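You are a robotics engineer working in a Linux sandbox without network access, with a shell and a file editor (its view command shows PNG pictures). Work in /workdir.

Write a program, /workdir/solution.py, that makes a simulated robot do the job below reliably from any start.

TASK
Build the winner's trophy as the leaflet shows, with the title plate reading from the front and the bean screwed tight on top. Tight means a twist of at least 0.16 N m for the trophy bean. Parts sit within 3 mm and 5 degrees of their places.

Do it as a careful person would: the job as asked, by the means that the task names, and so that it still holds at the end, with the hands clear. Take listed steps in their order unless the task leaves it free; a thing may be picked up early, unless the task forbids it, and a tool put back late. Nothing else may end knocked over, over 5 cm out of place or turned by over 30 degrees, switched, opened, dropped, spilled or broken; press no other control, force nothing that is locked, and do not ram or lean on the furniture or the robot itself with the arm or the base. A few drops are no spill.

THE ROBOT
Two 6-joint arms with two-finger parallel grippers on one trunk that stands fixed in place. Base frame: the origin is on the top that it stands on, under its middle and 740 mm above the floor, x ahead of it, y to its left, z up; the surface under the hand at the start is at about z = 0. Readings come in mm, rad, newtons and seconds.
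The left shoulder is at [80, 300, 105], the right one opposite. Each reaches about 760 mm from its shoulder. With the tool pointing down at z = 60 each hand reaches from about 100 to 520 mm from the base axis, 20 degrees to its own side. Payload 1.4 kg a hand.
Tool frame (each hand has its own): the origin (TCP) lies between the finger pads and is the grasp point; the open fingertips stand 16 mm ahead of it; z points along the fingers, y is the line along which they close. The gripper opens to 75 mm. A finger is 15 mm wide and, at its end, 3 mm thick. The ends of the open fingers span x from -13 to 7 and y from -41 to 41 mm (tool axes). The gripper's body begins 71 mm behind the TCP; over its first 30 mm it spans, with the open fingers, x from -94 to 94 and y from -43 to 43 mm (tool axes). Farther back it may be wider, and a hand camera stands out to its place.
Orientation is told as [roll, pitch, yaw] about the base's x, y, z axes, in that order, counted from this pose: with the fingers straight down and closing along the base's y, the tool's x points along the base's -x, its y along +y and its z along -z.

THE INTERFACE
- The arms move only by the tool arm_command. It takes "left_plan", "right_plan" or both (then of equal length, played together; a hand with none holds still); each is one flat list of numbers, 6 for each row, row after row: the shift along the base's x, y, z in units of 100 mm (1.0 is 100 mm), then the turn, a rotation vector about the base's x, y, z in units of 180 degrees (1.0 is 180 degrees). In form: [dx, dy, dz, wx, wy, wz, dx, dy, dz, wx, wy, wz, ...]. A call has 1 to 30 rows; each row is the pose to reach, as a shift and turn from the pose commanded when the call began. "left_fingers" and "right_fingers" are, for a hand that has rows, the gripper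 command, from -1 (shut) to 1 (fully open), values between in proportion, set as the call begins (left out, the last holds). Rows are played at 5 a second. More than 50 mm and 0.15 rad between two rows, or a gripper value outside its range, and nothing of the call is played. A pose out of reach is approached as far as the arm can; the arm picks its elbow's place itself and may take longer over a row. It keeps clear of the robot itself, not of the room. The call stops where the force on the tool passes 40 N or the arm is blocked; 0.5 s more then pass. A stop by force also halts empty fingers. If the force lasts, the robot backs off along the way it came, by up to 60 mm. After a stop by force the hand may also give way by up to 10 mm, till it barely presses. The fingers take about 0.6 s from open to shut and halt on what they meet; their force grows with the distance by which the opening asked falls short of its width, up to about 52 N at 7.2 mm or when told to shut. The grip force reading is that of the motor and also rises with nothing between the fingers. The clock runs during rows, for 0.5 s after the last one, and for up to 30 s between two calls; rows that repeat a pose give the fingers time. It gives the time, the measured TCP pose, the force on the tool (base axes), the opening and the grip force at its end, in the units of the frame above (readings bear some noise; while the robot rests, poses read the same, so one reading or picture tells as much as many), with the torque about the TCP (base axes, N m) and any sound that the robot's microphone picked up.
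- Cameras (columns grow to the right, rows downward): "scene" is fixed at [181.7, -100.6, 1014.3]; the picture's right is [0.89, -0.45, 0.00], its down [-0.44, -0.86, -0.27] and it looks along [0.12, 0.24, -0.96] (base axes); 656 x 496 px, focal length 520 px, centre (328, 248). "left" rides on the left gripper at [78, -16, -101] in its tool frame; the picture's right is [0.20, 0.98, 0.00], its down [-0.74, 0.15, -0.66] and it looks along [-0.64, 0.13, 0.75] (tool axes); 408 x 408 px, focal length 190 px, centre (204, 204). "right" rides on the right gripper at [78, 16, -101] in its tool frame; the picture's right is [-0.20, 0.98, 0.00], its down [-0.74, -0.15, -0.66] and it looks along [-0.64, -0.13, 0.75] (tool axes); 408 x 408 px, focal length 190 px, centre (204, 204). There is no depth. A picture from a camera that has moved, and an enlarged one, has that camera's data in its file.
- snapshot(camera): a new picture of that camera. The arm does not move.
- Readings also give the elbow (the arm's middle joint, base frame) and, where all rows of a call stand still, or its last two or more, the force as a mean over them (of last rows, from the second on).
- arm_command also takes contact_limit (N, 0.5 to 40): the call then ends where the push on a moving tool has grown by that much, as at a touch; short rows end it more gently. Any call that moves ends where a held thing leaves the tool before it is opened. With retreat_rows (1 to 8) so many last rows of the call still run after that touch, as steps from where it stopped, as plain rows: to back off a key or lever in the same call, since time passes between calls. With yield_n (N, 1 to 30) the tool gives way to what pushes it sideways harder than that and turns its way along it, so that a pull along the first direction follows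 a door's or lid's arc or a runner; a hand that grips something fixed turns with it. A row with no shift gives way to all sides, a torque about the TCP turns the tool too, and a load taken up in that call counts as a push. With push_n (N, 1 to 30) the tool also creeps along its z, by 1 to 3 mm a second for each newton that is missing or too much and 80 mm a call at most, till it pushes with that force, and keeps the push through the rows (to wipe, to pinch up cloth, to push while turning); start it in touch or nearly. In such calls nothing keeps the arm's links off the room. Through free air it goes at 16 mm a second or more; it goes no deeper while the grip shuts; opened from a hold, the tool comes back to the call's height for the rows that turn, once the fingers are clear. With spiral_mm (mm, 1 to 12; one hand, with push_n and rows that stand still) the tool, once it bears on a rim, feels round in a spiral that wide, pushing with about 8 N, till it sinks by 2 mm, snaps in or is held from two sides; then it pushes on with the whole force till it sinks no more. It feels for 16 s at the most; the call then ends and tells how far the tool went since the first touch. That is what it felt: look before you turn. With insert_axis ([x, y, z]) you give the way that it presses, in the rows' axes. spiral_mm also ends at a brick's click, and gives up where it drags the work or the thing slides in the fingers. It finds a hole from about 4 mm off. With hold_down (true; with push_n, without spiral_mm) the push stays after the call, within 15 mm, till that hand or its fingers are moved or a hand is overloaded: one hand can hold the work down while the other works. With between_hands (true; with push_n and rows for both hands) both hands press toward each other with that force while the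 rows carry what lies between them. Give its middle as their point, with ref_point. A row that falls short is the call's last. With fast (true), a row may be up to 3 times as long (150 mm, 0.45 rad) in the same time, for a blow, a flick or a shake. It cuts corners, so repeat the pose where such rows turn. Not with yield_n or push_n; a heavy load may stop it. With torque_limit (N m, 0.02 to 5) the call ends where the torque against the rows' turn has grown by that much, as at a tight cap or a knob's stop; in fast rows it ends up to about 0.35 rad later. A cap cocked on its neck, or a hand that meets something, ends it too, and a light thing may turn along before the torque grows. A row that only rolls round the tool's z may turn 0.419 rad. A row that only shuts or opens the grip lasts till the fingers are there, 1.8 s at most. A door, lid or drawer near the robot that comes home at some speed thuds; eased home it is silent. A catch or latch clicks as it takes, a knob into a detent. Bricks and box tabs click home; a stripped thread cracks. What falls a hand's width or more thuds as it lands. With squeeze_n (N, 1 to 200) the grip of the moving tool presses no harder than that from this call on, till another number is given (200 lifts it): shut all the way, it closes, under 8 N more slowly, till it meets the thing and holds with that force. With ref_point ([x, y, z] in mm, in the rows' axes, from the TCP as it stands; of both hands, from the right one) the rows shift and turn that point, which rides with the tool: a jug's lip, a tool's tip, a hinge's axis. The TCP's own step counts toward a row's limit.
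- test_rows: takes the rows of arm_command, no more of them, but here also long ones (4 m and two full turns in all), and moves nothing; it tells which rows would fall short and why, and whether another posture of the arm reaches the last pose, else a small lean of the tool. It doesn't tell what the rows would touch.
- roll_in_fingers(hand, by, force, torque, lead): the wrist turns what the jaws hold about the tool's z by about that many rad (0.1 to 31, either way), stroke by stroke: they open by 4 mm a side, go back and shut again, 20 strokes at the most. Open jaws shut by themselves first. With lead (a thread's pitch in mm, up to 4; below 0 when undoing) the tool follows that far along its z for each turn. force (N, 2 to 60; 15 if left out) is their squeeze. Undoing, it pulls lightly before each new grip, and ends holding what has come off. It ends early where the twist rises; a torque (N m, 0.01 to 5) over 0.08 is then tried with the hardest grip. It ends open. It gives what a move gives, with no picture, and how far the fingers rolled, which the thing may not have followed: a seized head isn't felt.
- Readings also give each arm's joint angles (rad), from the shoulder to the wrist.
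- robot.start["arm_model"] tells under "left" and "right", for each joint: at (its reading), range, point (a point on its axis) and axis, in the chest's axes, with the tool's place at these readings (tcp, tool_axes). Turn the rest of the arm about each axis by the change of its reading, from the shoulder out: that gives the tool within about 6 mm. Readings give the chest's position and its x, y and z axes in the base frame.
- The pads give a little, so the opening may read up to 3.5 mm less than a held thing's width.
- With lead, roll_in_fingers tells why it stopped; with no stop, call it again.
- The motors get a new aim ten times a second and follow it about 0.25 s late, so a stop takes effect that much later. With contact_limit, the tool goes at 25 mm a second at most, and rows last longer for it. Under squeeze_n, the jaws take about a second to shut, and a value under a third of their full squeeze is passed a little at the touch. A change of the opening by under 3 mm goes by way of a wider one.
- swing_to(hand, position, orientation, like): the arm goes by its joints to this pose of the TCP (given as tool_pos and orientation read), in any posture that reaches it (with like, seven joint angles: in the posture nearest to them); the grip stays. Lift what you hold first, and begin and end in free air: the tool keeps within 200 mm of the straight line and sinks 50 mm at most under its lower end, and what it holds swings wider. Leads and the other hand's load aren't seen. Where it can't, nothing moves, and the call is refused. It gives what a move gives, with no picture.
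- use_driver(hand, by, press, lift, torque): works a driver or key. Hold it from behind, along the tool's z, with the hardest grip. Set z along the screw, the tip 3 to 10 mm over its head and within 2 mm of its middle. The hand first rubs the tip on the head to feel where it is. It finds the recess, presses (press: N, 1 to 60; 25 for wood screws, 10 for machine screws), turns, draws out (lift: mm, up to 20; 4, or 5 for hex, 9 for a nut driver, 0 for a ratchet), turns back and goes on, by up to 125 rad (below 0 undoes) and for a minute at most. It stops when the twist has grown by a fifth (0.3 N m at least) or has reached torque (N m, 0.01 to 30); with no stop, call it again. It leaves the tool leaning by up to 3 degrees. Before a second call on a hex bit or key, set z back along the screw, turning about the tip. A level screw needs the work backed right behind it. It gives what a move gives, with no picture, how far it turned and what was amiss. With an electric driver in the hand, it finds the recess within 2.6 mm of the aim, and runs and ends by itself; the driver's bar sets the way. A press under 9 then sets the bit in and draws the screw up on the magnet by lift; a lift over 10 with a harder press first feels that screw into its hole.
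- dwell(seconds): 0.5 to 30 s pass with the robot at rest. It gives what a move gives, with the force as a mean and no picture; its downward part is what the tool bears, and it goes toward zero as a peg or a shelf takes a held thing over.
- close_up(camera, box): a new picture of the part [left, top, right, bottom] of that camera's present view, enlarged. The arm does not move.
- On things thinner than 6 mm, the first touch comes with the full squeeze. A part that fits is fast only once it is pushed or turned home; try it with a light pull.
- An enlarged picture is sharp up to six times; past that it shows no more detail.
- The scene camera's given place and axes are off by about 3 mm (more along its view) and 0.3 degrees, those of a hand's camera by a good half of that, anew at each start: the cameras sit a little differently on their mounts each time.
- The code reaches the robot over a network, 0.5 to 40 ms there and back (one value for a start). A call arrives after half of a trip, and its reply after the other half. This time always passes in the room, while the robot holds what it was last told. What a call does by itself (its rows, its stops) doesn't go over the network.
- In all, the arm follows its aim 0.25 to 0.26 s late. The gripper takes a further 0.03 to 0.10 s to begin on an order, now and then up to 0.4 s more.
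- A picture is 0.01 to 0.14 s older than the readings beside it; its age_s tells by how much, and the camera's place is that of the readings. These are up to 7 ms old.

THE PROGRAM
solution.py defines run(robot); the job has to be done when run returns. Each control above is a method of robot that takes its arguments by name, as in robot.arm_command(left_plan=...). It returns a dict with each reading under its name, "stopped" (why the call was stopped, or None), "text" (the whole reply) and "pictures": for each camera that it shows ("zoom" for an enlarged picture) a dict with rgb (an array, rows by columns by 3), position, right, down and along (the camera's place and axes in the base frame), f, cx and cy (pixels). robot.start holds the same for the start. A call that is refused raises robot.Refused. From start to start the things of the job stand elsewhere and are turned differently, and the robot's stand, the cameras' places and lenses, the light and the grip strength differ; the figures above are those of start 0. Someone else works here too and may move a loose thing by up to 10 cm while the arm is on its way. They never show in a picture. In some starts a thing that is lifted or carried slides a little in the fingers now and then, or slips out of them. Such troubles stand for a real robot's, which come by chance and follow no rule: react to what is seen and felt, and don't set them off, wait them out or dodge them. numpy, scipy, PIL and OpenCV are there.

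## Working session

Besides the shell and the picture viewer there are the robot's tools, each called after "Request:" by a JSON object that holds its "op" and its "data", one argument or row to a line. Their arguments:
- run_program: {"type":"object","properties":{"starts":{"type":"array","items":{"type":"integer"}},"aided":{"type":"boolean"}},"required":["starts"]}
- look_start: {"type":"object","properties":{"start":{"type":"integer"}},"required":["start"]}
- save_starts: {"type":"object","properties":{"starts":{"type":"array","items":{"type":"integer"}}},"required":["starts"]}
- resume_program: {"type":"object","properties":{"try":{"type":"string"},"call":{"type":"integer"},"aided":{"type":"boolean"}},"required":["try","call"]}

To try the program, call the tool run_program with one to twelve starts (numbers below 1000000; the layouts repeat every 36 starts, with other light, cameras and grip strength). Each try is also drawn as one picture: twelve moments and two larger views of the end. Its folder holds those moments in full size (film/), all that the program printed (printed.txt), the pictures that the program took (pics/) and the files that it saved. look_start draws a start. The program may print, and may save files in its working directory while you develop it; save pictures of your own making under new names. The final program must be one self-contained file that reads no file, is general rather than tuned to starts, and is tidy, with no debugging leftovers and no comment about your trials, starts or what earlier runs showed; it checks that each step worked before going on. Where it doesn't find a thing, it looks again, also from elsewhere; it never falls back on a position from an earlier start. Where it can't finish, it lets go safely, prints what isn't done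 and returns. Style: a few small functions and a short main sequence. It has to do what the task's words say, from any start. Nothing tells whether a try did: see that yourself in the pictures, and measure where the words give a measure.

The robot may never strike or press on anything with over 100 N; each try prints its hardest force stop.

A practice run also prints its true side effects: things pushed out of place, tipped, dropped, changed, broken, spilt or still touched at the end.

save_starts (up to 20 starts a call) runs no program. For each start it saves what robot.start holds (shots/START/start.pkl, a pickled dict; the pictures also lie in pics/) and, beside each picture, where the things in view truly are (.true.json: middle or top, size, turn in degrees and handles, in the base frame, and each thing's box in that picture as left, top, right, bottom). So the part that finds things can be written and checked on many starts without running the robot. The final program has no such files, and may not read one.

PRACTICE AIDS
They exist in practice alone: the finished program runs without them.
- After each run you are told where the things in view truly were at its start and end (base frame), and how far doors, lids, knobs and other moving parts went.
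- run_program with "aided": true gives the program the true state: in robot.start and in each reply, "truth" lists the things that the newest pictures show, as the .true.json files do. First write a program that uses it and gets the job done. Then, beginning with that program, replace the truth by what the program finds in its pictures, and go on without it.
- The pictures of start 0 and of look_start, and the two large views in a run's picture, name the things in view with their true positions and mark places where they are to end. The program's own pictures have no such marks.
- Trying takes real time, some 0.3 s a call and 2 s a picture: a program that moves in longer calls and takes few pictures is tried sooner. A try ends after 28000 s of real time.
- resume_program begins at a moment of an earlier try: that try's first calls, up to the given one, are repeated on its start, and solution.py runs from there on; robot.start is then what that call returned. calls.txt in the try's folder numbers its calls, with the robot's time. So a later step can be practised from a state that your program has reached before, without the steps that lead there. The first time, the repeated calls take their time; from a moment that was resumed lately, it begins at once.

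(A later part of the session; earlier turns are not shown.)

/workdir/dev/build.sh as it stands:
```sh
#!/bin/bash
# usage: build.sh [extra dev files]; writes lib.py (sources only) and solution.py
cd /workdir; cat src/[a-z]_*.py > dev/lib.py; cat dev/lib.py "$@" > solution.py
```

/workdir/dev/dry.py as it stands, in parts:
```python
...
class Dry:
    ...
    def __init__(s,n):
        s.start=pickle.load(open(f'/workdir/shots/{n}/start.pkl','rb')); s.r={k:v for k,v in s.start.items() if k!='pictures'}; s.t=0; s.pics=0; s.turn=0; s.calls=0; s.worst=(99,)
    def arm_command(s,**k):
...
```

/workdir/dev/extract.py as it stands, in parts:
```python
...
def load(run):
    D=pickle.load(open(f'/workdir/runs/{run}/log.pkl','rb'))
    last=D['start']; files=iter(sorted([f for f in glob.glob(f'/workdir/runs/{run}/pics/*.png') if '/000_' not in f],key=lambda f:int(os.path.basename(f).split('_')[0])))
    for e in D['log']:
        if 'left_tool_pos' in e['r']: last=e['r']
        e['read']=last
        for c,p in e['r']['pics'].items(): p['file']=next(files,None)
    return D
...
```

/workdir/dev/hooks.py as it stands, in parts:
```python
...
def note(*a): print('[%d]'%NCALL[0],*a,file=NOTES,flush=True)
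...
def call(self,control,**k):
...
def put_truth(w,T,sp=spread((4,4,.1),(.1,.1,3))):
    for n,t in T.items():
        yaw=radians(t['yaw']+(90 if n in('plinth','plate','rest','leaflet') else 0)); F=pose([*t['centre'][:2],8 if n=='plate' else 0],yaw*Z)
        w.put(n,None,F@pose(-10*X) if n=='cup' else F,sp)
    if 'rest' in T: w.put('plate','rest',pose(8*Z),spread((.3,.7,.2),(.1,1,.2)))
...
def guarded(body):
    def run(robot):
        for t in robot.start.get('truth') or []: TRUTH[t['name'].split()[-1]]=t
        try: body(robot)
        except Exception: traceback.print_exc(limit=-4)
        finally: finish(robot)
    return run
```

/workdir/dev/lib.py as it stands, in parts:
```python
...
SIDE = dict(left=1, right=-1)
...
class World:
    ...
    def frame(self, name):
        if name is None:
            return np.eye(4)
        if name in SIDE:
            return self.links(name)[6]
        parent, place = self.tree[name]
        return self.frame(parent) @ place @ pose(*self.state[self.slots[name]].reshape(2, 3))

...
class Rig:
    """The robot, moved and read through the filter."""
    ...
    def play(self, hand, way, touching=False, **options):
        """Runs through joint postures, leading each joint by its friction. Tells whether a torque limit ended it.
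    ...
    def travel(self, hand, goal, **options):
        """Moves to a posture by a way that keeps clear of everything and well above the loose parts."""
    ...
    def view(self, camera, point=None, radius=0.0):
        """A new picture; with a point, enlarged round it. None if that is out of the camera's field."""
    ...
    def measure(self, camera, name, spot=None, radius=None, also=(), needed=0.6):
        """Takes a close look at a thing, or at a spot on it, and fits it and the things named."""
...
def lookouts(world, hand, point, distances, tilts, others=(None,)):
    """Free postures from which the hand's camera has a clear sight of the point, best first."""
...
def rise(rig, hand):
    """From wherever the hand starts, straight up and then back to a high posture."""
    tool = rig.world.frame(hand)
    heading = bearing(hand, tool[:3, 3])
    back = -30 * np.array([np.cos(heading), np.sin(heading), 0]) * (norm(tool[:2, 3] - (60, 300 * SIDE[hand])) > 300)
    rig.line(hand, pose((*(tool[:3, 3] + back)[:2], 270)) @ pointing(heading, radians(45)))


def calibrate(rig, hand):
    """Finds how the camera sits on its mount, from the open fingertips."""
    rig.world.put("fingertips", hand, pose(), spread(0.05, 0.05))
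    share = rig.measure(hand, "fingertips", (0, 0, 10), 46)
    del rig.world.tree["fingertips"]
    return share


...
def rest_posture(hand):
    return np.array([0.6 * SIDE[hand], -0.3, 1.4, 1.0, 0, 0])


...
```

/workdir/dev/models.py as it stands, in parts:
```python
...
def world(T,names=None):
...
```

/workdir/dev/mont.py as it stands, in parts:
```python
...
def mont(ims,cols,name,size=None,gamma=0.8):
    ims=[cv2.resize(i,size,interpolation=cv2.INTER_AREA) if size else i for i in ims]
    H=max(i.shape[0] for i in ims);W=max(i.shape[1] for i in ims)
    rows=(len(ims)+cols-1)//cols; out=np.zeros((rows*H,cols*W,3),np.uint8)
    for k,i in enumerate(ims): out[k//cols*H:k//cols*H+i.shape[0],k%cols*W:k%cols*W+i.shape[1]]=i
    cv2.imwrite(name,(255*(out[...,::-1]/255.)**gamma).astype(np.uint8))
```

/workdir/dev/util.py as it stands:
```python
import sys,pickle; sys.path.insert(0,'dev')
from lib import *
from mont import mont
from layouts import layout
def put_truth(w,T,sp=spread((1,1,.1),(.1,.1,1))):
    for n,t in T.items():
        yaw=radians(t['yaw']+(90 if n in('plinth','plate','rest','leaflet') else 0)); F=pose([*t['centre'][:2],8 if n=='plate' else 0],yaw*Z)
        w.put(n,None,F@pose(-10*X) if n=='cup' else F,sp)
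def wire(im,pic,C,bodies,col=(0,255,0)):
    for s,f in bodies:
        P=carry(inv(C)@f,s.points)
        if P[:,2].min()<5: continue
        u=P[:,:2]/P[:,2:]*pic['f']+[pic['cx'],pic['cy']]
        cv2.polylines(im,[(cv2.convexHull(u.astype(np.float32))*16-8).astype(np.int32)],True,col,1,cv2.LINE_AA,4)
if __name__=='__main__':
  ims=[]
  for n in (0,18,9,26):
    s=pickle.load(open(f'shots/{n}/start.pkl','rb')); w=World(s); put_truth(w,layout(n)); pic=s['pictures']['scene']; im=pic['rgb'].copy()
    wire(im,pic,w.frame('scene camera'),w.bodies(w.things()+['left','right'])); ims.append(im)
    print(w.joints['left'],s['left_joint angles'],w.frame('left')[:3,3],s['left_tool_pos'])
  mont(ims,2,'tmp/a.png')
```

View /workdir/start0/pics/000_scene.png

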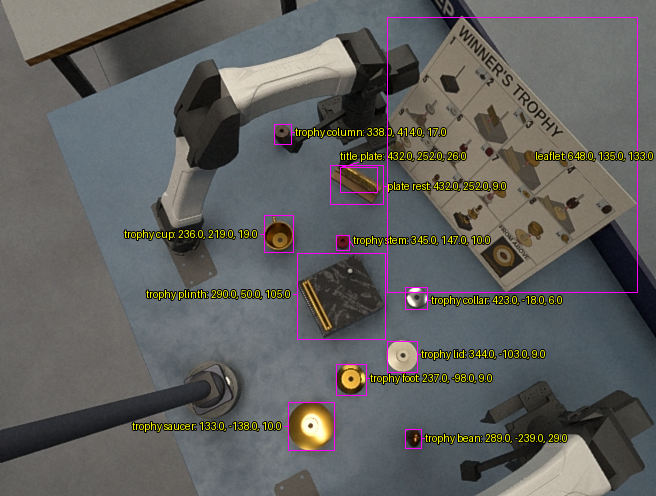

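```bash
cd /workdir; cat dev/extract.py | head -60; df -h . | tail -1; du -sh runs; cat > dev/c1.py <<'EOF'
import copy
PANS=[]
def panorama(rig,cam,zoom,rows,tag):
    W,H=rig.lenses[cam].size; w,h=W//zoom,H//zoom
    wide=rig.call('snapshot',camera=cam)['pictures'][cam]
    tiles=[[rig.call('close_up',camera=cam,box=[int(i*w),int(j*h),int(i*w+w),int(j*h+h)])['pictures']['zoom'] for i in range(zoom)] for j in range(rows)]
    rgb=np.vstack([np.hstack([t['rgb'] for t in row]) for row in tiles]); p={k:v for k,v in tiles[0][0].items() if k!='rgb'}
    PANS.append(dict(cam=cam,tag=tag,pic=p,jpg=cv2.imencode('.jpg',rgb[...,::-1],[1,96,cv2.IMWRITE_JPEG_SAMPLING_FACTOR,cv2.IMWRITE_JPEG_SAMPLING_FACTOR_444])[1],wide=wide,world=copy.deepcopy(rig.world.__dict__),truth=copy.deepcopy(TRUTH),t=time.time()))
def body(robot):
  t0=time.time()
  try:
    rig=Rig(robot); w=rig.world
    for h in SIDE: note('cal',calibrate(rig,h),w.state[w.slots[h+' camera']])
    for h in SIDE: rise(rig,h)
    for h in SIDE: rig.play(h,[rest_posture(h)])
    panorama(rig,'scene',4,4,'scene'); [rig.view(h) for h in SIDE]
    put_truth(w,TRUTH); rig.measure('scene','plinth')
    for h in SIDE:
        rig.travel(h,next(lookouts(w,h,w.frame('plinth')[:3,3]+60*Z,(330,300,360),(30,45,20))))
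        panorama(rig,h,3,2,'first')
        rig.measure(h,'plinth',(0,0,80),150)
        rig.travel(h,next(lookouts(w,h,np.array([330,450*SIDE[h],0.]),(380,340,300),(20,30,10))))
        panorama(rig,h,3,2,'side')
        rig.travel(h,rest_posture(h))
  finally:
    pickle.dump(dict(pans=PANS,truth=TRUTH),open('pans.pkl','wb')); print('wall',time.strftime('%T',time.gmtime(t0)),time.strftime('%T',time.gmtime()),'cpu',time.process_time())
run=guarded(body)
EOF
dev/build.sh dev/hooks.py dev/c1.py; python -c "import cv2;print(cv2.__version__,cv2.IMWRITE_JPEG_SAMPLING_FACTOR_444)"
```

```text
import sys,pickle,time,glob,os; sys.path.insert(0,'/workdir/dev')
from util import *
np.set_printoptions(precision=2,suppress=True,linewidth=170)
def load(run):
    D=pickle.load(open(f'/workdir/runs/{run}/log.pkl','rb'))
    last=D['start']; files=iter(sorted([f for f in glob.glob(f'/workdir/runs/{run}/pics/*.png') if '/000_' not in f],key=lambda f:int(os.path.basename(f).split('_')[0])))
    for e in D['log']:
        if 'left_tool_pos' in e['r']: last=e['r']
        e['read']=last
        for c,p in e['r']['pics'].items(): p['file']=next(files,None)
    return D
def pic(e):
    (c,p),=e['r']['pics'].items(); return dict(p,rgb=cv2.imread(p['file'])[...,::-1].copy())
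def extract(run):
    D=load(run); w=World(D['start']); T={t['name'].split()[-1]:t for t in D['start']['truth']}; out=[]; groups=[]
    for e in D['log']:
        for t in e['r'].get('truth') or []: T[t['name'].split()[-1]]=t
        if e['control']=='arm_command': groups.append([])
        elif e['r']['pics'] and e['args']['camera']!='scene' and groups: groups[-1].append((e,dict(T)))
    for g in groups:
        if not g or len({e['args']['camera'] for e,_ in g})>1: continue
        e,T=min(g,key=lambda a:list(a[0]['r']['pics'].values())[0]['f']); h=e['args']['camera']
        if list(e['r']['pics'].values())[0]['f']>450: continue
        w=World(D['start']); w.read(e['read']); put_truth(w,T,spread((.4,.4,.1),(.05,.05,.4)))
        w.renew(h,np.r_[np.zeros(21),spread(12,3)]); w.renew(h+' camera',np.zeros(6)); names=[n for n in ['plinth']+ORDER+['bean','plate'] if n in T]
        v=View(w,h,pic(e)); O=[(n,*outline(v,n,4)) for n in names]
        P=np.vstack([carry(w.frame(n),s) for n,s,_ in O]); N=np.vstack([k for _,_,k in O])
        if len(P)<60: continue
        k=len(P)//250+1; P,N=P[::k],N[::k]
        C=w.frame(v.camera); L=carry(inv(C),P); F=cv2.GaussianBlur(v.colour,(0,0),2*v.focal/190); F0=F[...,:1]+25; gx=cv2.Sobel(F,-1,1,0)/F0; gy=cv2.Sobel(F,-1,0,1)/F0
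        gr=np.radians(np.mgrid[-9:9.1:.7,-9:9.1:.7,-7:7.1:1.4].reshape(3,-1).T); sc=[]
        for Rm in np.array_split(Rotation.from_rotvec(gr).as_matrix(),10):
            q=L@Rm; p=np.clip((q[...,:2]/q[...,2:]*v.focal+v.centre).astype(int),0,407); m=norm(gx[p[...,1],p[...,0]]*N[:,:1]+gy[p[...,1],p[...,0]]*N[:,1:],axis=2); sc.append((m/(m+.2)).mean(1))
        d=inv(w.frame(h))@C@pose(turn=gr[np.concatenate(sc).argmax()])@inv(C)@w.frame(h)
        sl=w.slots[h][21:]; w.state[sl]=np.r_[d[:3,3],turn_of(d)]
        # camera-centred doubt
        A=inv(adjoint(w.frame(h)))@adjoint(C); order=sorted(O,key=lambda o:-len(o[1]))
        for it,(a,b) in enumerate(((8,1.5),(4,.8),(4,.8))):
            st=w.state[sl].copy(); put_truth(w,T,spread((.4,.4,.1),(.05,.05,.4))); w.cov[sl]=0; w.cov[:,sl]=0; w.cov[np.ix_(sl,sl)]=A@np.diag(spread(a,b)**2)@A.T
            sh={n:fit(v,n,.6) for n,_,_ in order}
        for e2,_ in g:
            if e2 is not e:
                v2=View(w,h,pic(e2))
                for n in names: fit(v2,n,.65)
        sd=np.sqrt(np.diag(w.cov)[sl]); good=[n for n,s in sh.items() if s and s>.6]
        out.append(dict(run=run,h=h,n=e['n'],q=w.joints[h].copy(),true=w.frame(h),cov=w.cov[np.ix_(sl,sl)].copy(),good=good,sh=sh))
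    return out
if __name__=='__main__':
    for run in sys.argv[1:]:
        o=extract(run); pickle.dump(o,open(f'/workdir/tmp/ex_{run}.pkl','wb'))
        print(run,len(o),np.median([np.sqrt(np.diag(a['cov'])) for a in o],0)*[1,1,1,57,57,57],[len(a['good']) for a in o])
/dev/vda        252G  2.3G   79G   3% /
741M	runs
4.12.0 1118481
```

Request:
{"op": "run_program", "data": {
  "starts": [3,18,25,22],
  "aided": true
}}

```text
start 3: the program ran to its end; ended at 30 s after 62 calls; force stops 0; side effects: none; picture: runs/028_start3/film.png
truly, at the start (base frame, mm): title plate middle [308.0, 39.0, 26.0], turned -123.0 degrees; trophy foot middle [378.0, -636.0, 9.0], turned -132.0 degrees; trophy column middle [391.0, -12.0, 17.0], turned 107.0 degrees; trophy collar middle [408.0, -465.0, 6.0], turned 53.0 degrees; trophy stem middle [440.0, 225.0, 10.0], turned 95.0 degrees; trophy saucer middle [128.0, -173.0, 10.0], turned -106.0 degrees; trophy cup middle [125.0, 58.0, 19.0], turned 123.0 degrees; trophy lid middle [268.0, -334.0, 9.0], turned -112.0 degrees; trophy bean middle [479.0, -324.0, 29.0], turned 44.0 degrees; trophy plinth middle [290.0, -150.0, 105.0], turned -90.0 degrees; plate rest middle [308.0, 39.0, 9.0], turned -123.0 degrees; leaflet middle [643.0, -96.0, 133.0], turned -90.0 degrees
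truly, at the end (base frame, mm): title plate middle [308.0, 39.0, 26.0], turned -123.0 degrees; trophy foot middle [378.0, -636.0, 9.0], turned -132.0 degrees; trophy collar middle [408.0, -465.0, 6.0], turned 53.0 degrees; trophy stem middle [440.0, 225.0, 10.0], turned 95.0 degrees; trophy saucer middle [128.0, -173.0, 10.0], turned -106.0 degrees; trophy lid middle [268.0, -334.0, 9.0], turned -112.0 degrees; trophy bean middle [479.0, -324.0, 29.0], turned 44.0 degrees
wall 01:45:30 01:46:54 cpu 3.161024595

start 18: the program ran to its end; ended at 28 s after 62 calls; force stops 0; side effects: none; picture: runs/028_start18/film.png
truly, at the start (base frame, mm): title plate middle [361.0, 156.0, 26.0], turned -97.0 degrees; trophy foot middle [223.0, -456.0, 9.0], turned -156.0 degrees; trophy column middle [262.0, 224.0, 17.0], turned 116.0 degrees; trophy collar middle [433.0, 27.0, 6.0], turned 65.0 degrees; trophy stem middle [321.0, 375.0, 10.0], turned 106.0 degrees; trophy saucer middle [123.0, -149.0, 10.0], turned -36.0 degrees; trophy cup middle [496.0, 251.0, 19.0], turned -7.0 degrees; trophy lid middle [319.0, -180.0, 9.0], turned 157.0 degrees; trophy bean middle [163.0, -527.0, 29.0], turned 121.0 degrees; plate rest middle [361.0, 156.0, 9.0], turned -97.0 degrees; leaflet middle [633.0, -160.0, 133.0], turned -96.0 degrees; trophy plinth middle [290.0, -50.0, 105.0], turned -90.0 degrees
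truly, at the end (base frame, mm): title plate middle [361.0, 156.0, 26.0], turned -97.0 degrees; trophy foot middle [223.0, -456.0, 9.0], turned -156.0 degrees; trophy column middle [262.0, 224.0, 17.0], turned 116.0 degrees; trophy collar middle [433.0, 27.0, 6.0], turned 65.0 degrees; trophy stem middle [321.0, 375.0, 10.0], turned 106.0 degrees; trophy saucer middle [123.0, -149.0, 10.0], turned -36.0 degrees; trophy cup middle [496.0, 251.0, 19.0], turned -7.0 degrees; trophy lid middle [319.0, -180.0, 9.0], turned 157.0 degrees; trophy bean middle [163.0, -527.0, 29.0], turned 121.0 degrees
wall 01:45:32 01:46:54 cpu 3.083188334

start 25: the program ran to its end; ended at 29 s after 62 calls; force stops 0; side effects: none; picture: runs/028_start25/film.png
truly, at the start (base frame, mm): title plate middle [297.0, 294.0, 26.0], turned -81.0 degrees; trophy foot middle [254.0, -200.0, 9.0], turned 174.0 degrees; trophy column middle [203.0, 202.0, 17.0], turned 162.0 degrees; trophy collar middle [346.0, -107.0, 6.0], turned -95.0 degrees; trophy stem middle [357.0, 146.0, 10.0], turned 139.0 degrees; trophy saucer middle [141.0, -117.0, 10.0], turned -67.0 degrees; trophy cup middle [205.0, 419.0, 19.0], turned 178.0 degrees; trophy lid middle [170.0, -413.0, 9.0], turned -94.0 degrees; trophy bean middle [329.0, -307.0, 29.0], turned 59.0 degrees; plate rest middle [297.0, 294.0, 9.0], turned -81.0 degrees; leaflet middle [539.0, 176.0, 133.0], turned -81.0 degrees; trophy plinth middle [290.0, 50.0, 105.0], turned -90.0 degrees
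truly, at the end (base frame, mm): title plate middle [297.0, 294.0, 26.0], turned -81.0 degrees; trophy foot middle [254.0, -200.0, 9.0], turned 174.0 degrees; trophy column middle [203.0, 202.0, 17.0], turned 162.0 degrees; trophy stem middle [357.0, 146.0, 10.0], turned 139.0 degrees; trophy saucer middle [141.0, -117.0, 10.0], turned -67.0 degrees; trophy cup middle [205.0, 419.0, 19.0], turned 178.0 degrees; trophy lid middle [170.0, -413.0, 9.0], turned -94.0 degrees; trophy bean middle [329.0, -307.0, 29.0], turned 59.0 degrees; plate rest middle [297.0, 294.0, 9.0], turned -81.0 degrees
wall 01:45:30 01:46:54 cpu 3.072707327

start 22: the program ran to its end; ended at 30 s after 62 calls; force stops 0; side effects: none; picture: runs/028_start22/film.png
truly, at the start (base frame, mm): title plate middle [405.0, 350.0, 26.0], turned -76.0 degrees; trophy foot middle [174.0, -331.0, 9.0], turned 55.0 degrees; trophy column middle [405.0, 229.0, 17.0], turned 43.0 degrees; trophy collar middle [510.0, 177.0, 6.0], turned -82.0 degrees; trophy saucer middle [458.0, -106.0, 10.0], turned -17.0 degrees; trophy cup middle [271.0, 297.0, 19.0], turned 10.0 degrees; trophy lid middle [59.0, -170.0, 9.0], turned 149.0 degrees; trophy bean middle [399.0, -289.0, 29.0], turned 75.0 degrees; plate rest middle [405.0, 350.0, 9.0], turned -76.0 degrees; trophy plinth middle [290.0, 150.0, 105.0], turned -90.0 degrees; leaflet middle [662.0, 96.0, 133.0], turned -91.0 degrees
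truly, at the end (base frame, mm): title plate middle [405.0, 350.0, 26.0], turned -76.0 degrees; trophy foot middle [174.0, -331.0, 9.0], turned 55.0 degrees; trophy column middle [405.0, 229.0, 17.0], turned 43.0 degrees; trophy collar middle [510.0, 177.0, 6.0], turned -82.0 degrees; trophy stem middle [511.0, 397.0, 10.0], turned 0.0 degrees; trophy saucer middle [458.0, -106.0, 10.0], turned -17.0 degrees; trophy cup middle [271.0, 297.0, 19.0], turned 10.0 degrees; trophy lid middle [59.0, -170.0, 9.0], turned 149.0 degrees; trophy bean middle [399.0, -289.0, 29.0], turned 75.0 degrees; plate rest middle [405.0, 350.0, 9.0], turned -76.0 degrees
wall 01:45:30 01:46:55 cpu 3.292973654
```

Request:
{"op": "run_program", "data": {
  "starts": [37,38,44,50,56,59,62,63,66,67,71,77],
  "aided": true
}}

```text
start 37: the program ran to its end; ended at 29 s after 62 calls; force stops 0; side effects: none; picture: runs/029_start37/film.png
truly, at the start (base frame, mm): title plate middle [346.0, 14.0, 26.0], turned -66.0 degrees; trophy foot middle [263.0, -282.0, 9.0], turned -22.0 degrees; trophy column middle [482.0, 4.0, 17.0], turned 86.0 degrees; trophy collar middle [305.0, -622.0, 6.0], turned 0.0 degrees; trophy stem middle [405.0, 162.0, 10.0], turned 134.0 degrees; trophy saucer middle [178.0, 20.0, 10.0], turned -12.0 degrees; trophy cup middle [131.0, 160.0, 19.0], turned -6.0 degrees; trophy lid middle [417.0, -221.0, 9.0], turned 16.0 degrees; trophy bean middle [294.0, -537.0, 29.0], turned -43.0 degrees; trophy plinth middle [290.0, -150.0, 105.0], turned -90.0 degrees; leaflet middle [653.0, -179.0, 133.0], turned -86.0 degrees; plate rest middle [346.0, 14.0, 9.0], turned -66.0 degrees
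truly, at the end (base frame, mm): title plate middle [346.0, 14.0, 26.0], turned -66.0 degrees; trophy foot middle [263.0, -282.0, 9.0], turned -22.0 degrees; trophy column middle [482.0, 4.0, 17.0], turned 86.0 degrees; trophy collar middle [305.0, -622.0, 6.0], turned 0.0 degrees; trophy stem middle [405.0, 162.0, 10.0], turned 134.0 degrees; trophy saucer middle [178.0, 20.0, 10.0], turned -12.0 degrees; trophy cup middle [131.0, 160.0, 19.0], turned -6.0 degrees; trophy lid middle [417.0, -221.0, 9.0], turned 16.0 degrees
wall 01:48:34 01:49:42 cpu 3.429402737

start 38: the program ran to its end; ended at 29 s after 62 calls; force stops 0; side effects: none; picture: runs/029_start38/film.png
truly, at the start (base frame, mm): title plate middle [425.0, 269.0, 26.0], turned -95.0 degrees; trophy foot middle [156.0, -133.0, 9.0], turned 62.0 degrees; trophy column middle [218.0, 164.0, 17.0], turned 35.0 degrees; trophy collar middle [457.0, 157.0, 6.0], turned -154.0 degrees; trophy stem middle [330.0, 168.0, 10.0], turned 133.0 degrees; trophy saucer middle [107.0, 98.0, 10.0], turned 39.0 degrees; trophy cup middle [307.0, 484.0, 19.0], turned -152.0 degrees; trophy lid middle [279.0, -274.0, 9.0], turned 108.0 degrees; trophy bean middle [302.0, -202.0, 29.0], turned -110.0 degrees; plate rest middle [425.0, 269.0, 9.0], turned -95.0 degrees; trophy plinth middle [290.0, 50.0, 105.0], turned -90.0 degrees; leaflet middle [621.0, -38.0, 133.0], turned -89.0 degrees
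truly, at the end (base frame, mm): title plate middle [425.0, 269.0, 26.0], turned -95.0 degrees; trophy foot middle [156.0, -133.0, 9.0], turned 62.0 degrees; trophy column middle [218.0, 164.0, 17.0], turned 35.0 degrees; trophy collar middle [457.0, 157.0, 6.0], turned -154.0 degrees; trophy stem middle [330.0, 168.0, 10.0], turned 133.0 degrees; trophy saucer middle [107.0, 98.0, 10.0], turned 39.0 degrees; trophy cup middle [307.0, 484.0, 19.0], turned -152.0 degrees; trophy lid middle [279.0, -274.0, 9.0], turned 108.0 degrees; trophy bean middle [302.0, -202.0, 29.0], turned -110.0 degrees; plate rest middle [425.0, 269.0, 9.0], turned -95.0 degrees
wall 01:48:13 01:49:19 cpu 3.319444639

start 44: the program ran to its end; ended at 29 s after 62 calls; force stops 0; side effects: none; picture: runs/029_start44/film.png
truly, at the start (base frame, mm): title plate middle [342.0, 164.0, 26.0], turned -79.0 degrees; trophy foot middle [432.0, -289.0, 9.0], turned -105.0 degrees; trophy column middle [358.0, 337.0, 17.0], turned -176.0 degrees; trophy collar middle [407.0, -9.0, 6.0], turned -25.0 degrees; trophy stem middle [135.0, 89.0, 10.0], turned -26.0 degrees; trophy saucer middle [444.0, -124.0, 10.0], turned 40.0 degrees; trophy cup middle [465.0, 271.0, 19.0], turned 72.0 degrees; trophy lid middle [214.0, -210.0, 9.0], turned 4.0 degrees; trophy bean middle [247.0, -400.0, 29.0], turned -154.0 degrees; plate rest middle [342.0, 164.0, 9.0], turned -79.0 degrees; trophy plinth middle [290.0, -50.0, 105.0], turned -90.0 degrees; leaflet middle [643.0, -57.0, 133.0], turned -96.0 degrees
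truly, at the end (base frame, mm): title plate middle [342.0, 164.0, 26.0], turned -79.0 degrees; trophy foot middle [432.0, -289.0, 9.0], turned -105.0 degrees; trophy column middle [358.0, 337.0, 17.0], turned -176.0 degrees; trophy collar middle [407.0, -9.0, 6.0], turned -25.0 degrees; trophy stem middle [135.0, 89.0, 10.0], turned -26.0 degrees; trophy saucer middle [444.0, -124.0, 10.0], turned 40.0 degrees; trophy cup middle [465.0, 271.0, 19.0], turned 72.0 degrees; trophy lid middle [214.0, -210.0, 9.0], turned 4.0 degrees; trophy bean middle [247.0, -400.0, 29.0], turned -154.0 degrees
wall 01:48:35 01:49:41 cpu 3.412659585

start 50: the program ran to its end; ended at 28 s after 62 calls; force stops 0; side effects: none; picture: runs/029_start50/film.png
truly, at the start (base frame, mm): title plate middle [400.0, 223.0, 26.0], turned -107.0 degrees; trophy foot middle [356.0, -234.0, 9.0], turned -57.0 degrees; trophy column middle [393.0, -84.0, 17.0], turned 42.0 degrees; trophy collar middle [415.0, 121.0, 6.0], turned -31.0 degrees; trophy stem middle [305.0, 192.0, 10.0], turned 91.0 degrees; trophy saucer middle [157.0, -87.0, 10.0], turned 154.0 degrees; trophy cup middle [207.0, 181.0, 19.0], turned -4.0 degrees; trophy lid middle [138.0, -384.0, 9.0], turned 173.0 degrees; trophy bean middle [256.0, -132.0, 29.0], turned -24.0 degrees; plate rest middle [400.0, 223.0, 9.0], turned -107.0 degrees; trophy plinth middle [290.0, 50.0, 105.0], turned -90.0 degrees; leaflet middle [647.0, 107.0, 133.0], turned -94.0 degrees
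truly, at the end (base frame, mm): title plate middle [400.0, 223.0, 26.0], turned -107.0 degrees; trophy foot middle [356.0, -234.0, 9.0], turned -57.0 degrees; trophy column middle [393.0, -84.0, 17.0], turned 42.0 degrees; trophy collar middle [415.0, 121.0, 6.0], turned -31.0 degrees; trophy stem middle [305.0, 192.0, 10.0], turned 91.0 degrees; trophy saucer middle [157.0, -87.0, 10.0], turned 154.0 degrees; trophy cup middle [207.0, 181.0, 19.0], turned -4.0 degrees; trophy lid middle [138.0, -384.0, 9.0], turned 173.0 degrees; trophy bean middle [256.0, -132.0, 29.0], turned -24.0 degrees; plate rest middle [400.0, 223.0, 9.0], turned -107.0 degrees
wall 01:48:14 01:49:25 cpu 3.32422047

start 56: the program ran to its end; ended at 29 s after 62 calls; force stops 0; side effects: none; picture: runs/029_start56/film.png
truly, at the start (base frame, mm): title plate middle [280.0, -18.0, 26.0], turned -82.0 degrees; trophy foot middle [281.0, -419.0, 9.0], turned -125.0 degrees; trophy column middle [356.0, 9.0, 17.0], turned 91.0 degrees; trophy collar middle [427.0, -568.0, 6.0], turned 105.0 degrees; trophy stem middle [120.0, 108.0, 10.0], turned -55.0 degrees; trophy saucer middle [475.0, -41.0, 10.0], turned 71.0 degrees; trophy cup middle [359.0, 148.0, 19.0], turned 168.0 degrees; trophy lid middle [448.0, -285.0, 9.0], turned -70.0 degrees; trophy bean middle [268.0, -254.0, 29.0], turned 35.0 degrees; trophy plinth middle [290.0, -150.0, 105.0], turned -90.0 degrees; leaflet middle [660.0, -162.0, 133.0], turned -91.0 degrees; plate rest middle [280.0, -18.0, 9.0], turned -82.0 degrees
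truly, at the end (base frame, mm): title plate middle [280.0, -18.0, 26.0], turned -82.0 degrees; trophy foot middle [281.0, -419.0, 9.0], turned -125.0 degrees; trophy collar middle [427.0, -568.0, 6.0], turned 105.0 degrees; trophy saucer middle [475.0, -41.0, 10.0], turned 71.0 degrees; trophy cup middle [359.0, 148.0, 19.0], turned 168.0 degrees; trophy lid middle [448.0, -285.0, 9.0], turned -70.0 degrees; trophy bean middle [268.0, -254.0, 29.0], turned 35.0 degrees
wall 01:48:40 01:49:48 cpu 3.440449863

start 59: the program ran to its end; ended at 28 s after 62 calls; force stops 0; side effects: none; picture: runs/029_start59/film.png
truly, at the start (base frame, mm): title plate middle [336.0, 277.0, 26.0], turned -69.0 degrees; trophy foot middle [372.0, -321.0, 9.0], turned -15.0 degrees; trophy column middle [340.0, 171.0, 17.0], turned 146.0 degrees; trophy collar middle [279.0, -317.0, 6.0], turned 131.0 degrees; trophy stem middle [491.0, 425.0, 10.0], turned -172.0 degrees; trophy saucer middle [438.0, -72.0, 10.0], turned -54.0 degrees; trophy cup middle [120.0, 99.0, 19.0], turned -149.0 degrees; trophy lid middle [132.0, -34.0, 9.0], turned 175.0 degrees; plate rest middle [336.0, 277.0, 9.0], turned -69.0 degrees; trophy plinth middle [290.0, 50.0, 105.0], turned -90.0 degrees; leaflet middle [643.0, 153.0, 133.0], turned -83.0 degrees
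truly, at the end (base frame, mm): title plate middle [336.0, 277.0, 26.0], turned -69.0 degrees; trophy foot middle [372.0, -321.0, 9.0], turned -15.0 degrees; trophy column middle [340.0, 171.0, 17.0], turned 146.0 degrees; trophy collar middle [279.0, -317.0, 6.0], turned 131.0 degrees; trophy stem middle [491.0, 425.0, 10.0], turned -172.0 degrees; trophy saucer middle [438.0, -72.0, 10.0], turned -54.0 degrees; trophy cup middle [120.0, 99.0, 19.0], turned -149.0 degrees; trophy lid middle [132.0, -34.0, 9.0], turned 175.0 degrees; plate rest middle [336.0, 277.0, 9.0], turned -69.0 degrees
wall 01:47:48 01:49:04 cpu 3.273045062

start 62: the program ran to its end; ended at 30 s after 62 calls; force stops 0; side effects: none; picture: runs/029_start62/film.png
truly, at the start (base frame, mm): title plate middle [254.0, -20.0, 26.0], turned -83.0 degrees; trophy foot middle [462.0, -246.0, 9.0], turned -123.0 degrees; trophy column middle [84.0, -147.0, 17.0], turned 7.0 degrees; trophy collar middle [373.0, -285.0, 6.0], turned 172.0 degrees; trophy stem middle [112.0, 10.0, 10.0], turned -76.0 degrees; trophy saucer middle [142.0, -431.0, 10.0], turned 73.0 degrees; trophy cup middle [412.0, 133.0, 19.0], turned 33.0 degrees; trophy lid middle [314.0, -420.0, 9.0], turned 84.0 degrees; trophy bean middle [233.0, -281.0, 29.0], turned -56.0 degrees; trophy plinth middle [290.0, -150.0, 105.0], turned -90.0 degrees; leaflet middle [636.0, -153.0, 133.0], turned -94.0 degrees; plate rest middle [254.0, -20.0, 9.0], turned -83.0 degrees
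truly, at the end (base frame, mm): title plate middle [254.0, -20.0, 26.0], turned -83.0 degrees; trophy foot middle [462.0, -246.0, 9.0], turned -123.0 degrees; trophy column middle [84.0, -147.0, 17.0], turned 7.0 degrees; trophy collar middle [373.0, -285.0, 6.0], turned 172.0 degrees; trophy stem middle [112.0, 10.0, 10.0], turned -76.0 degrees; trophy saucer middle [142.0, -431.0, 10.0], turned 73.0 degrees; trophy cup middle [412.0, 133.0, 19.0], turned 33.0 degrees; trophy lid middle [314.0, -420.0, 9.0], turned 84.0 degrees; trophy bean middle [233.0, -281.0, 29.0], turned -56.0 degrees
wall 01:48:11 01:49:24 cpu 3.506077187

start 63: the program ran to its end; ended at 28 s after 62 calls; force stops 0; side effects: none; picture: runs/029_start63/film.png
truly, at the start (base frame, mm): title plate middle [295.0, 100.0, 26.0], turned -104.0 degrees; trophy foot middle [257.0, -327.0, 9.0], turned 44.0 degrees; trophy column middle [420.0, -168.0, 17.0], turned 153.0 degrees; trophy collar middle [336.0, -182.0, 6.0], turned 130.0 degrees; trophy stem middle [452.0, 372.0, 10.0], turned 27.0 degrees; trophy saucer middle [95.0, -106.0, 10.0], turned 33.0 degrees; trophy cup middle [116.0, 16.0, 19.0], turned 112.0 degrees; trophy lid middle [417.0, -433.0, 9.0], turned 156.0 degrees; trophy bean middle [528.0, -430.0, 29.0], turned -79.0 degrees; plate rest middle [295.0, 100.0, 9.0], turned -104.0 degrees; leaflet middle [586.0, -124.0, 133.0], turned -92.0 degrees; trophy plinth middle [290.0, -50.0, 105.0], turned -90.0 degrees
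truly, at the end (base frame, mm): trophy foot middle [257.0, -327.0, 9.0], turned 44.0 degrees; trophy column middle [420.0, -168.0, 17.0], turned 153.0 degrees; trophy collar middle [336.0, -182.0, 6.0], turned 130.0 degrees; trophy stem middle [452.0, 372.0, 10.0], turned 27.0 degrees; trophy saucer middle [95.0, -106.0, 10.0], turned 33.0 degrees; trophy cup middle [116.0, 16.0, 19.0], turned 112.0 degrees; trophy lid middle [417.0, -433.0, 9.0], turned 156.0 degrees; trophy bean middle [528.0, -430.0, 29.0], turned -79.0 degrees
wall 01:47:48 01:49:03 cpu 3.201930383

start 66: the program ran to its end; ended at 30 s after 62 calls; force stops 0; side effects: none; picture: runs/029_start66/film.png
truly, at the start (base frame, mm): title plate middle [312.0, 440.0, 26.0], turned -84.0 degrees; trophy foot middle [140.0, -62.0, 9.0], turned 26.0 degrees; trophy column middle [235.0, 553.0, 17.0], turned -116.0 degrees; trophy collar middle [409.0, 228.0, 6.0], turned -178.0 degrees; trophy stem middle [251.0, 393.0, 10.0], turned 97.0 degrees; trophy saucer middle [101.0, 159.0, 10.0], turned 82.0 degrees; trophy cup middle [380.0, 621.0, 19.0], turned -101.0 degrees; trophy lid middle [335.0, -4.0, 9.0], turned -155.0 degrees; trophy bean middle [271.0, -226.0, 29.0], turned -4.0 degrees; plate rest middle [312.0, 440.0, 9.0], turned -84.0 degrees; trophy plinth middle [291.0, 250.0, 105.0], turned -89.0 degrees
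truly, at the end (base frame, mm): title plate middle [312.0, 440.0, 26.0], turned -84.0 degrees; trophy foot middle [140.0, -62.0, 9.0], turned 26.0 degrees; trophy column middle [235.0, 553.0, 17.0], turned -116.0 degrees; trophy collar middle [409.0, 228.0, 6.0], turned -178.0 degrees; trophy stem middle [251.0, 393.0, 10.0], turned 97.0 degrees; trophy saucer middle [101.0, 159.0, 10.0], turned 82.0 degrees; trophy cup middle [380.0, 621.0, 19.0], turned -101.0 degrees; trophy lid middle [335.0, -4.0, 9.0], turned -155.0 degrees; trophy bean middle [271.0, -226.0, 29.0], turned -4.0 degrees; plate rest middle [312.0, 440.0, 9.0], turned -84.0 degrees; trophy plinth middle [291.0, 250.0, 105.0], turned -89.0 degrees
wall 01:47:53 01:49:10 cpu 3.207420028

start 67: the program ran to its end; ended at 29 s after 62 calls; force stops 0; side effects: none; picture: runs/029_start67/film.png
truly, at the start (base frame, mm): title plate middle [300.0, 309.0, 26.0], turned -93.0 degrees; trophy foot middle [113.0, -136.0, 9.0], turned -166.0 degrees; trophy column middle [216.0, 476.0, 17.0], turned -55.0 degrees; trophy collar middle [434.0, -360.0, 6.0], turned -150.0 degrees; trophy stem middle [421.0, 132.0, 10.0], turned -99.0 degrees; trophy saucer middle [168.0, -283.0, 10.0], turned 99.0 degrees; trophy cup middle [435.0, 214.0, 19.0], turned -82.0 degrees; trophy lid middle [351.0, -141.0, 9.0], turned 90.0 degrees; trophy bean middle [365.0, -258.0, 29.0], turned 20.0 degrees; plate rest middle [300.0, 309.0, 9.0], turned -93.0 degrees; trophy plinth middle [290.0, 50.0, 105.0], turned -90.0 degrees; leaflet middle [637.0, 9.0, 133.0], turned -90.0 degrees
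truly, at the end (base frame, mm): title plate middle [300.0, 309.0, 26.0], turned -93.0 degrees; trophy foot middle [113.0, -136.0, 9.0], turned -166.0 degrees; trophy column middle [216.0, 476.0, 17.0], turned -55.0 degrees; trophy collar middle [434.0, -360.0, 6.0], turned -150.0 degrees; trophy stem middle [421.0, 132.0, 10.0], turned -99.0 degrees; trophy saucer middle [168.0, -283.0, 10.0], turned 99.0 degrees; trophy cup middle [435.0, 214.0, 19.0], turned -82.0 degrees; trophy lid middle [351.0, -141.0, 9.0], turned 90.0 degrees; trophy bean middle [365.0, -258.0, 29.0], turned 20.0 degrees; plate rest middle [300.0, 309.0, 9.0], turned -93.0 degrees
wall 01:48:19 01:49:30 cpu 3.288651241

start 71: the program ran to its end; ended at 30 s after 62 calls; force stops 0; side effects: none; picture: runs/029_start71/film.png
truly, at the start (base frame, mm): title plate middle [322.0, 55.0, 26.0], turned -115.0 degrees; trophy foot middle [144.0, -425.0, 9.0], turned 63.0 degrees; trophy column middle [323.0, 180.0, 17.0], turned -66.0 degrees; trophy collar middle [369.0, -162.0, 6.0], turned 97.0 degrees; trophy stem middle [248.0, 215.0, 10.0], turned 70.0 degrees; trophy saucer middle [263.0, -247.0, 10.0], turned 168.0 degrees; trophy cup middle [360.0, 293.0, 19.0], turned -95.0 degrees; trophy lid middle [373.0, -246.0, 9.0], turned 140.0 degrees; trophy bean middle [292.0, -349.0, 29.0], turned 130.0 degrees; trophy plinth middle [240.0, -100.0, 105.0], turned -90.0 degrees; plate rest middle [322.0, 55.0, 9.0], turned -115.0 degrees; leaflet middle [546.0, 35.0, 133.0], turned -85.0 degrees
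truly, at the end (base frame, mm): title plate middle [322.0, 55.0, 26.0], turned -115.0 degrees; trophy foot middle [144.0, -425.0, 9.0], turned 63.0 degrees; trophy column middle [323.0, 180.0, 17.0], turned -66.0 degrees; trophy stem middle [248.0, 215.0, 10.0], turned 70.0 degrees; trophy saucer middle [263.0, -247.0, 10.0], turned 168.0 degrees; trophy cup middle [360.0, 293.0, 19.0], turned -95.0 degrees; trophy bean middle [292.0, -349.0, 29.0], turned 130.0 degrees
wall 01:48:36 01:49:41 cpu 3.08227633

start 77: the program ran to its end; ended at 30 s after 62 calls; force stops 0; side effects: none; picture: runs/029_start77/film.png
truly, at the start (base frame, mm): title plate middle [322.0, 89.0, 26.0], turned -70.0 degrees; trophy foot middle [370.0, -290.0, 9.0], turned -131.0 degrees; trophy column middle [149.0, -64.0, 17.0], turned 135.0 degrees; trophy collar middle [182.0, -221.0, 6.0], turned -27.0 degrees; trophy stem middle [381.0, 219.0, 10.0], turned -61.0 degrees; trophy saucer middle [204.0, -496.0, 10.0], turned -27.0 degrees; trophy cup middle [219.0, 245.0, 19.0], turned 21.0 degrees; trophy lid middle [354.0, -174.0, 9.0], turned -134.0 degrees; trophy bean middle [450.0, -201.0, 29.0], turned 11.0 degrees; plate rest middle [322.0, 89.0, 9.0], turned -70.0 degrees; trophy plinth middle [290.0, -50.0, 105.0], turned -90.0 degrees; leaflet middle [611.0, -3.0, 133.0], turned -92.0 degrees
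truly, at the end (base frame, mm): title plate middle [322.0, 89.0, 26.0], turned -70.0 degrees; trophy foot middle [370.0, -290.0, 9.0], turned -131.0 degrees; trophy column middle [149.0, -64.0, 17.0], turned 135.0 degrees; trophy collar middle [182.0, -221.0, 6.0], turned -27.0 degrees; trophy stem middle [381.0, 219.0, 10.0], turned -61.0 degrees; trophy saucer middle [204.0, -496.0, 10.0], turned -27.0 degrees; trophy cup middle [219.0, 245.0, 19.0], turned 21.0 degrees; trophy lid middle [354.0, -174.0, 9.0], turned -134.0 degrees; trophy bean middle [450.0, -201.0, 29.0], turned 11.0 degrees
wall 01:47:47 01:49:06 cpu 3.308729326
```

```bash
cd /workdir; cat dev/mont.py; cat > dev/pans.py <<'EOF'
import sys,pickle,glob,cv2,numpy as np; sys.path.insert(0,'/workdir/dev')
def runs(): return sorted(glob.glob('/workdir/runs/*/pans.pkl'))
def tag(f): return int(f.split('_start')[1].split('/')[0])
def rgb(p): return cv2.imdecode(p['jpg'],1)[...,::-1].copy()
if __name__=='__main__':
    from mont import mont
    ims=[]
    for f in runs():
        p=pickle.load(open(f,'rb'))['pans'][0]; im=cv2.resize(rgb(p),(492,372),interpolation=cv2.INTER_AREA); cv2.putText(im,str(tag(f)),(4,20),0,.7,(255,255,0),2); ims.append(im)
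    mont(ims[:9],3,'/workdir/tmp/a.png'); mont(ims[9:18],3,'/workdir/tmp/b.png')
EOF
python dev/pans.py
```

```text
import cv2,numpy as np
def mont(ims,cols,name,size=None,gamma=0.8):
    ims=[cv2.resize(i,size,interpolation=cv2.INTER_AREA) if size else i for i in ims]
    H=max(i.shape[0] for i in ims);W=max(i.shape[1] for i in ims)
    rows=(len(ims)+cols-1)//cols; out=np.zeros((rows*H,cols*W,3),np.uint8)
    for k,i in enumerate(ims): out[k//cols*H:k//cols*H+i.shape[0],k%cols*W:k%cols*W+i.shape[1]]=i
    cv2.imwrite(name,(255*(out[...,::-1]/255.)**gamma).astype(np.uint8))
```

View /workdir/tmp/a.png

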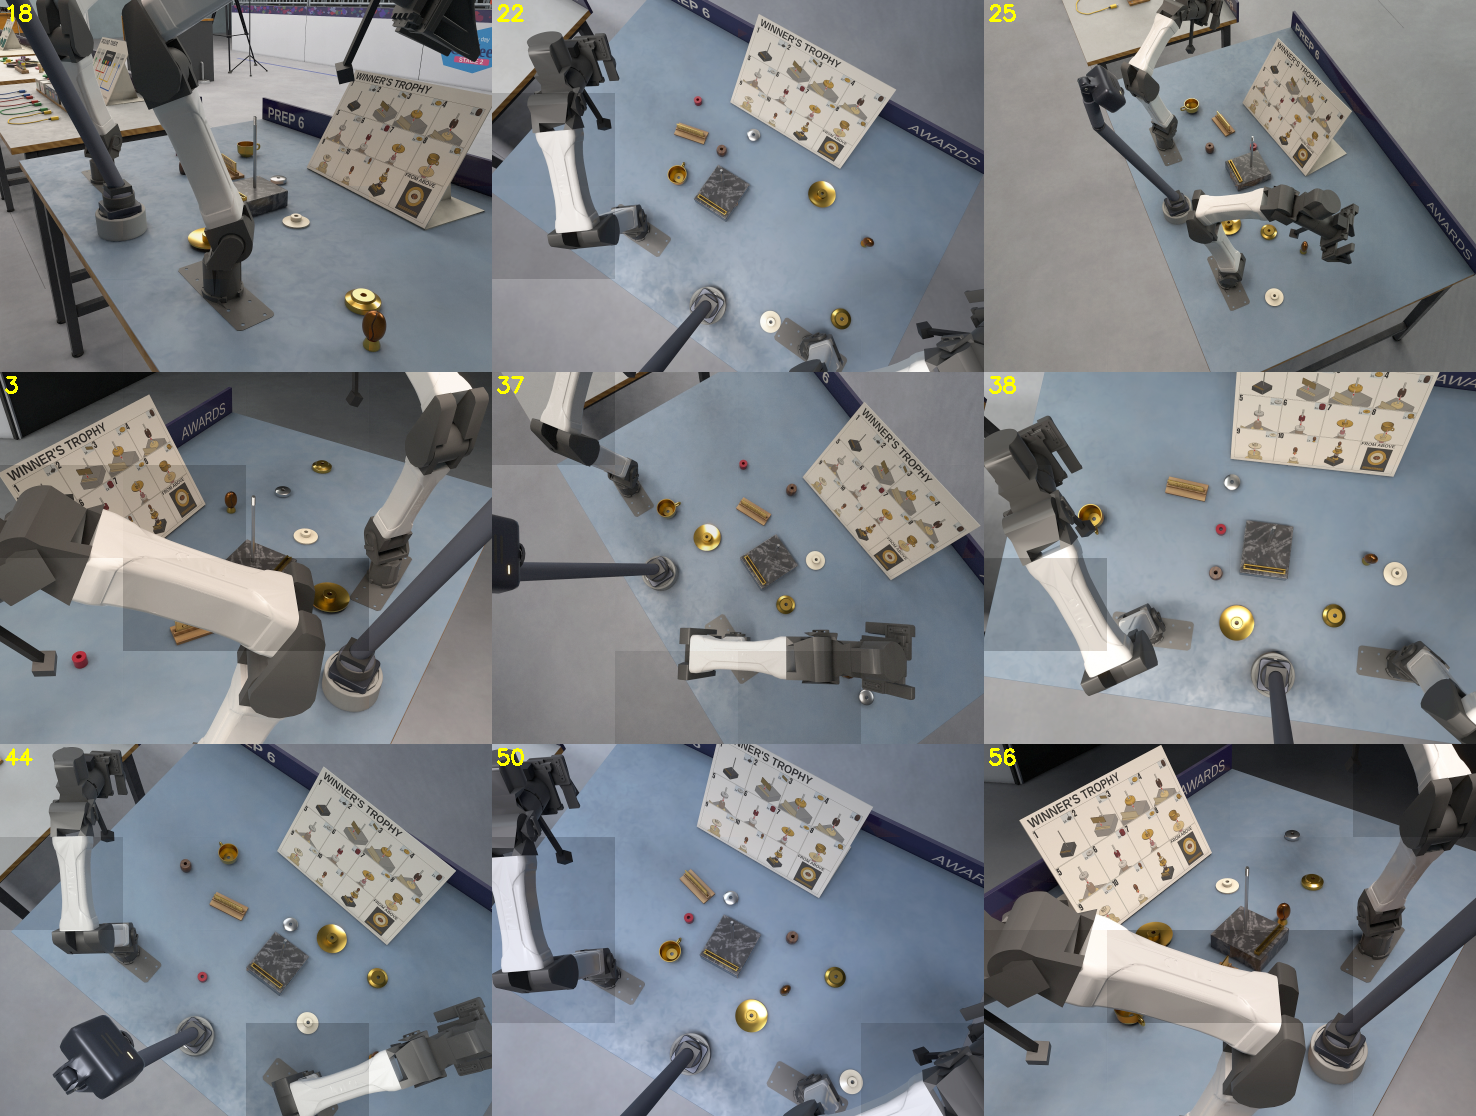

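View /workdir/tmp/b.png

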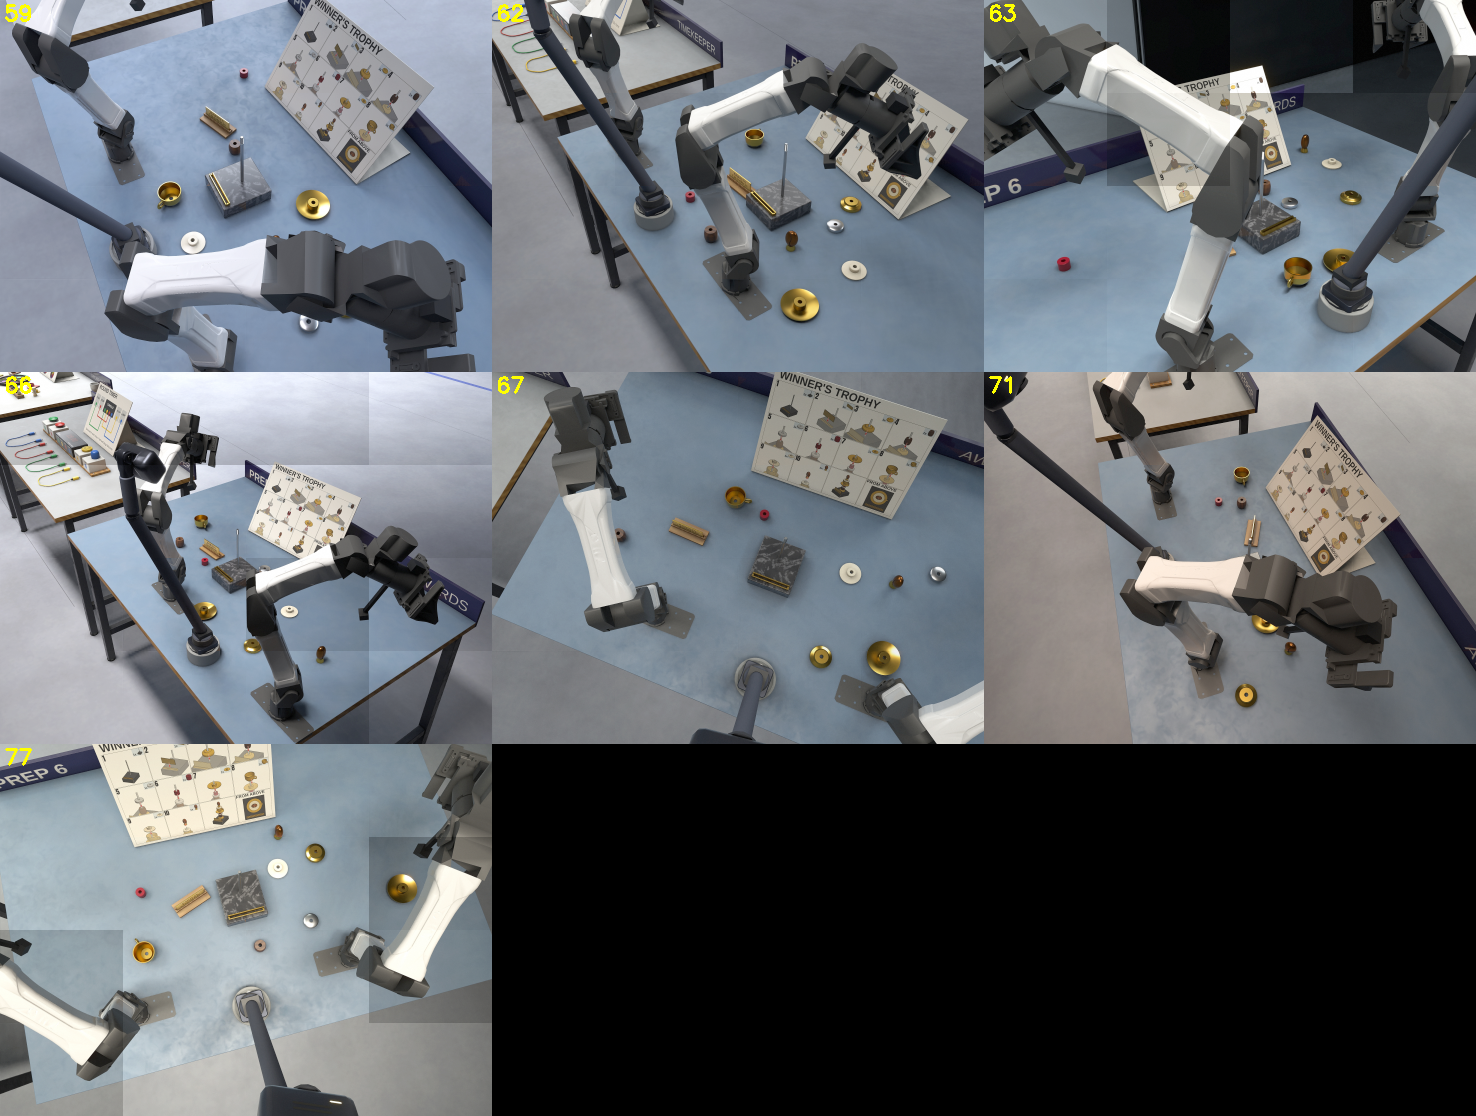

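```bash
cd /workdir; python - <<'EOF'
import sys; sys.path.insert(0,'dev')
from pans import *; from mont import mont
ims=[]
for f in runs()[4:7]:
    for p in pickle.load(open(f,'rb'))['pans'][1:]:
        im=cv2.resize(rgb(p),(492,328),interpolation=cv2.INTER_AREA)[::-1,::-1].copy(); cv2.putText(im,f"{tag(f)} {p['cam']} {p['tag']}",(4,20),0,.6,(255,255,0),2); ims.append(im)
mont(ims,3,'tmp/a.png')
ims=[]
for n in (3,18,23,26,27,30,35,20):
    s=pickle.load(open(f'shots/{n}/start.pkl','rb'))['pictures']
    ims.append(np.hstack([cv2.resize(s['scene']['rgb'],(328,248),interpolation=cv2.INTER_AREA)]+[cv2.resize(s[c]['rgb'][::-1,::-1],(208,248),interpolation=cv2.INTER_AREA) for c in('left','right')]))
mont(ims,2,'tmp/b.png')
EOF
```

```text
(no output)
```

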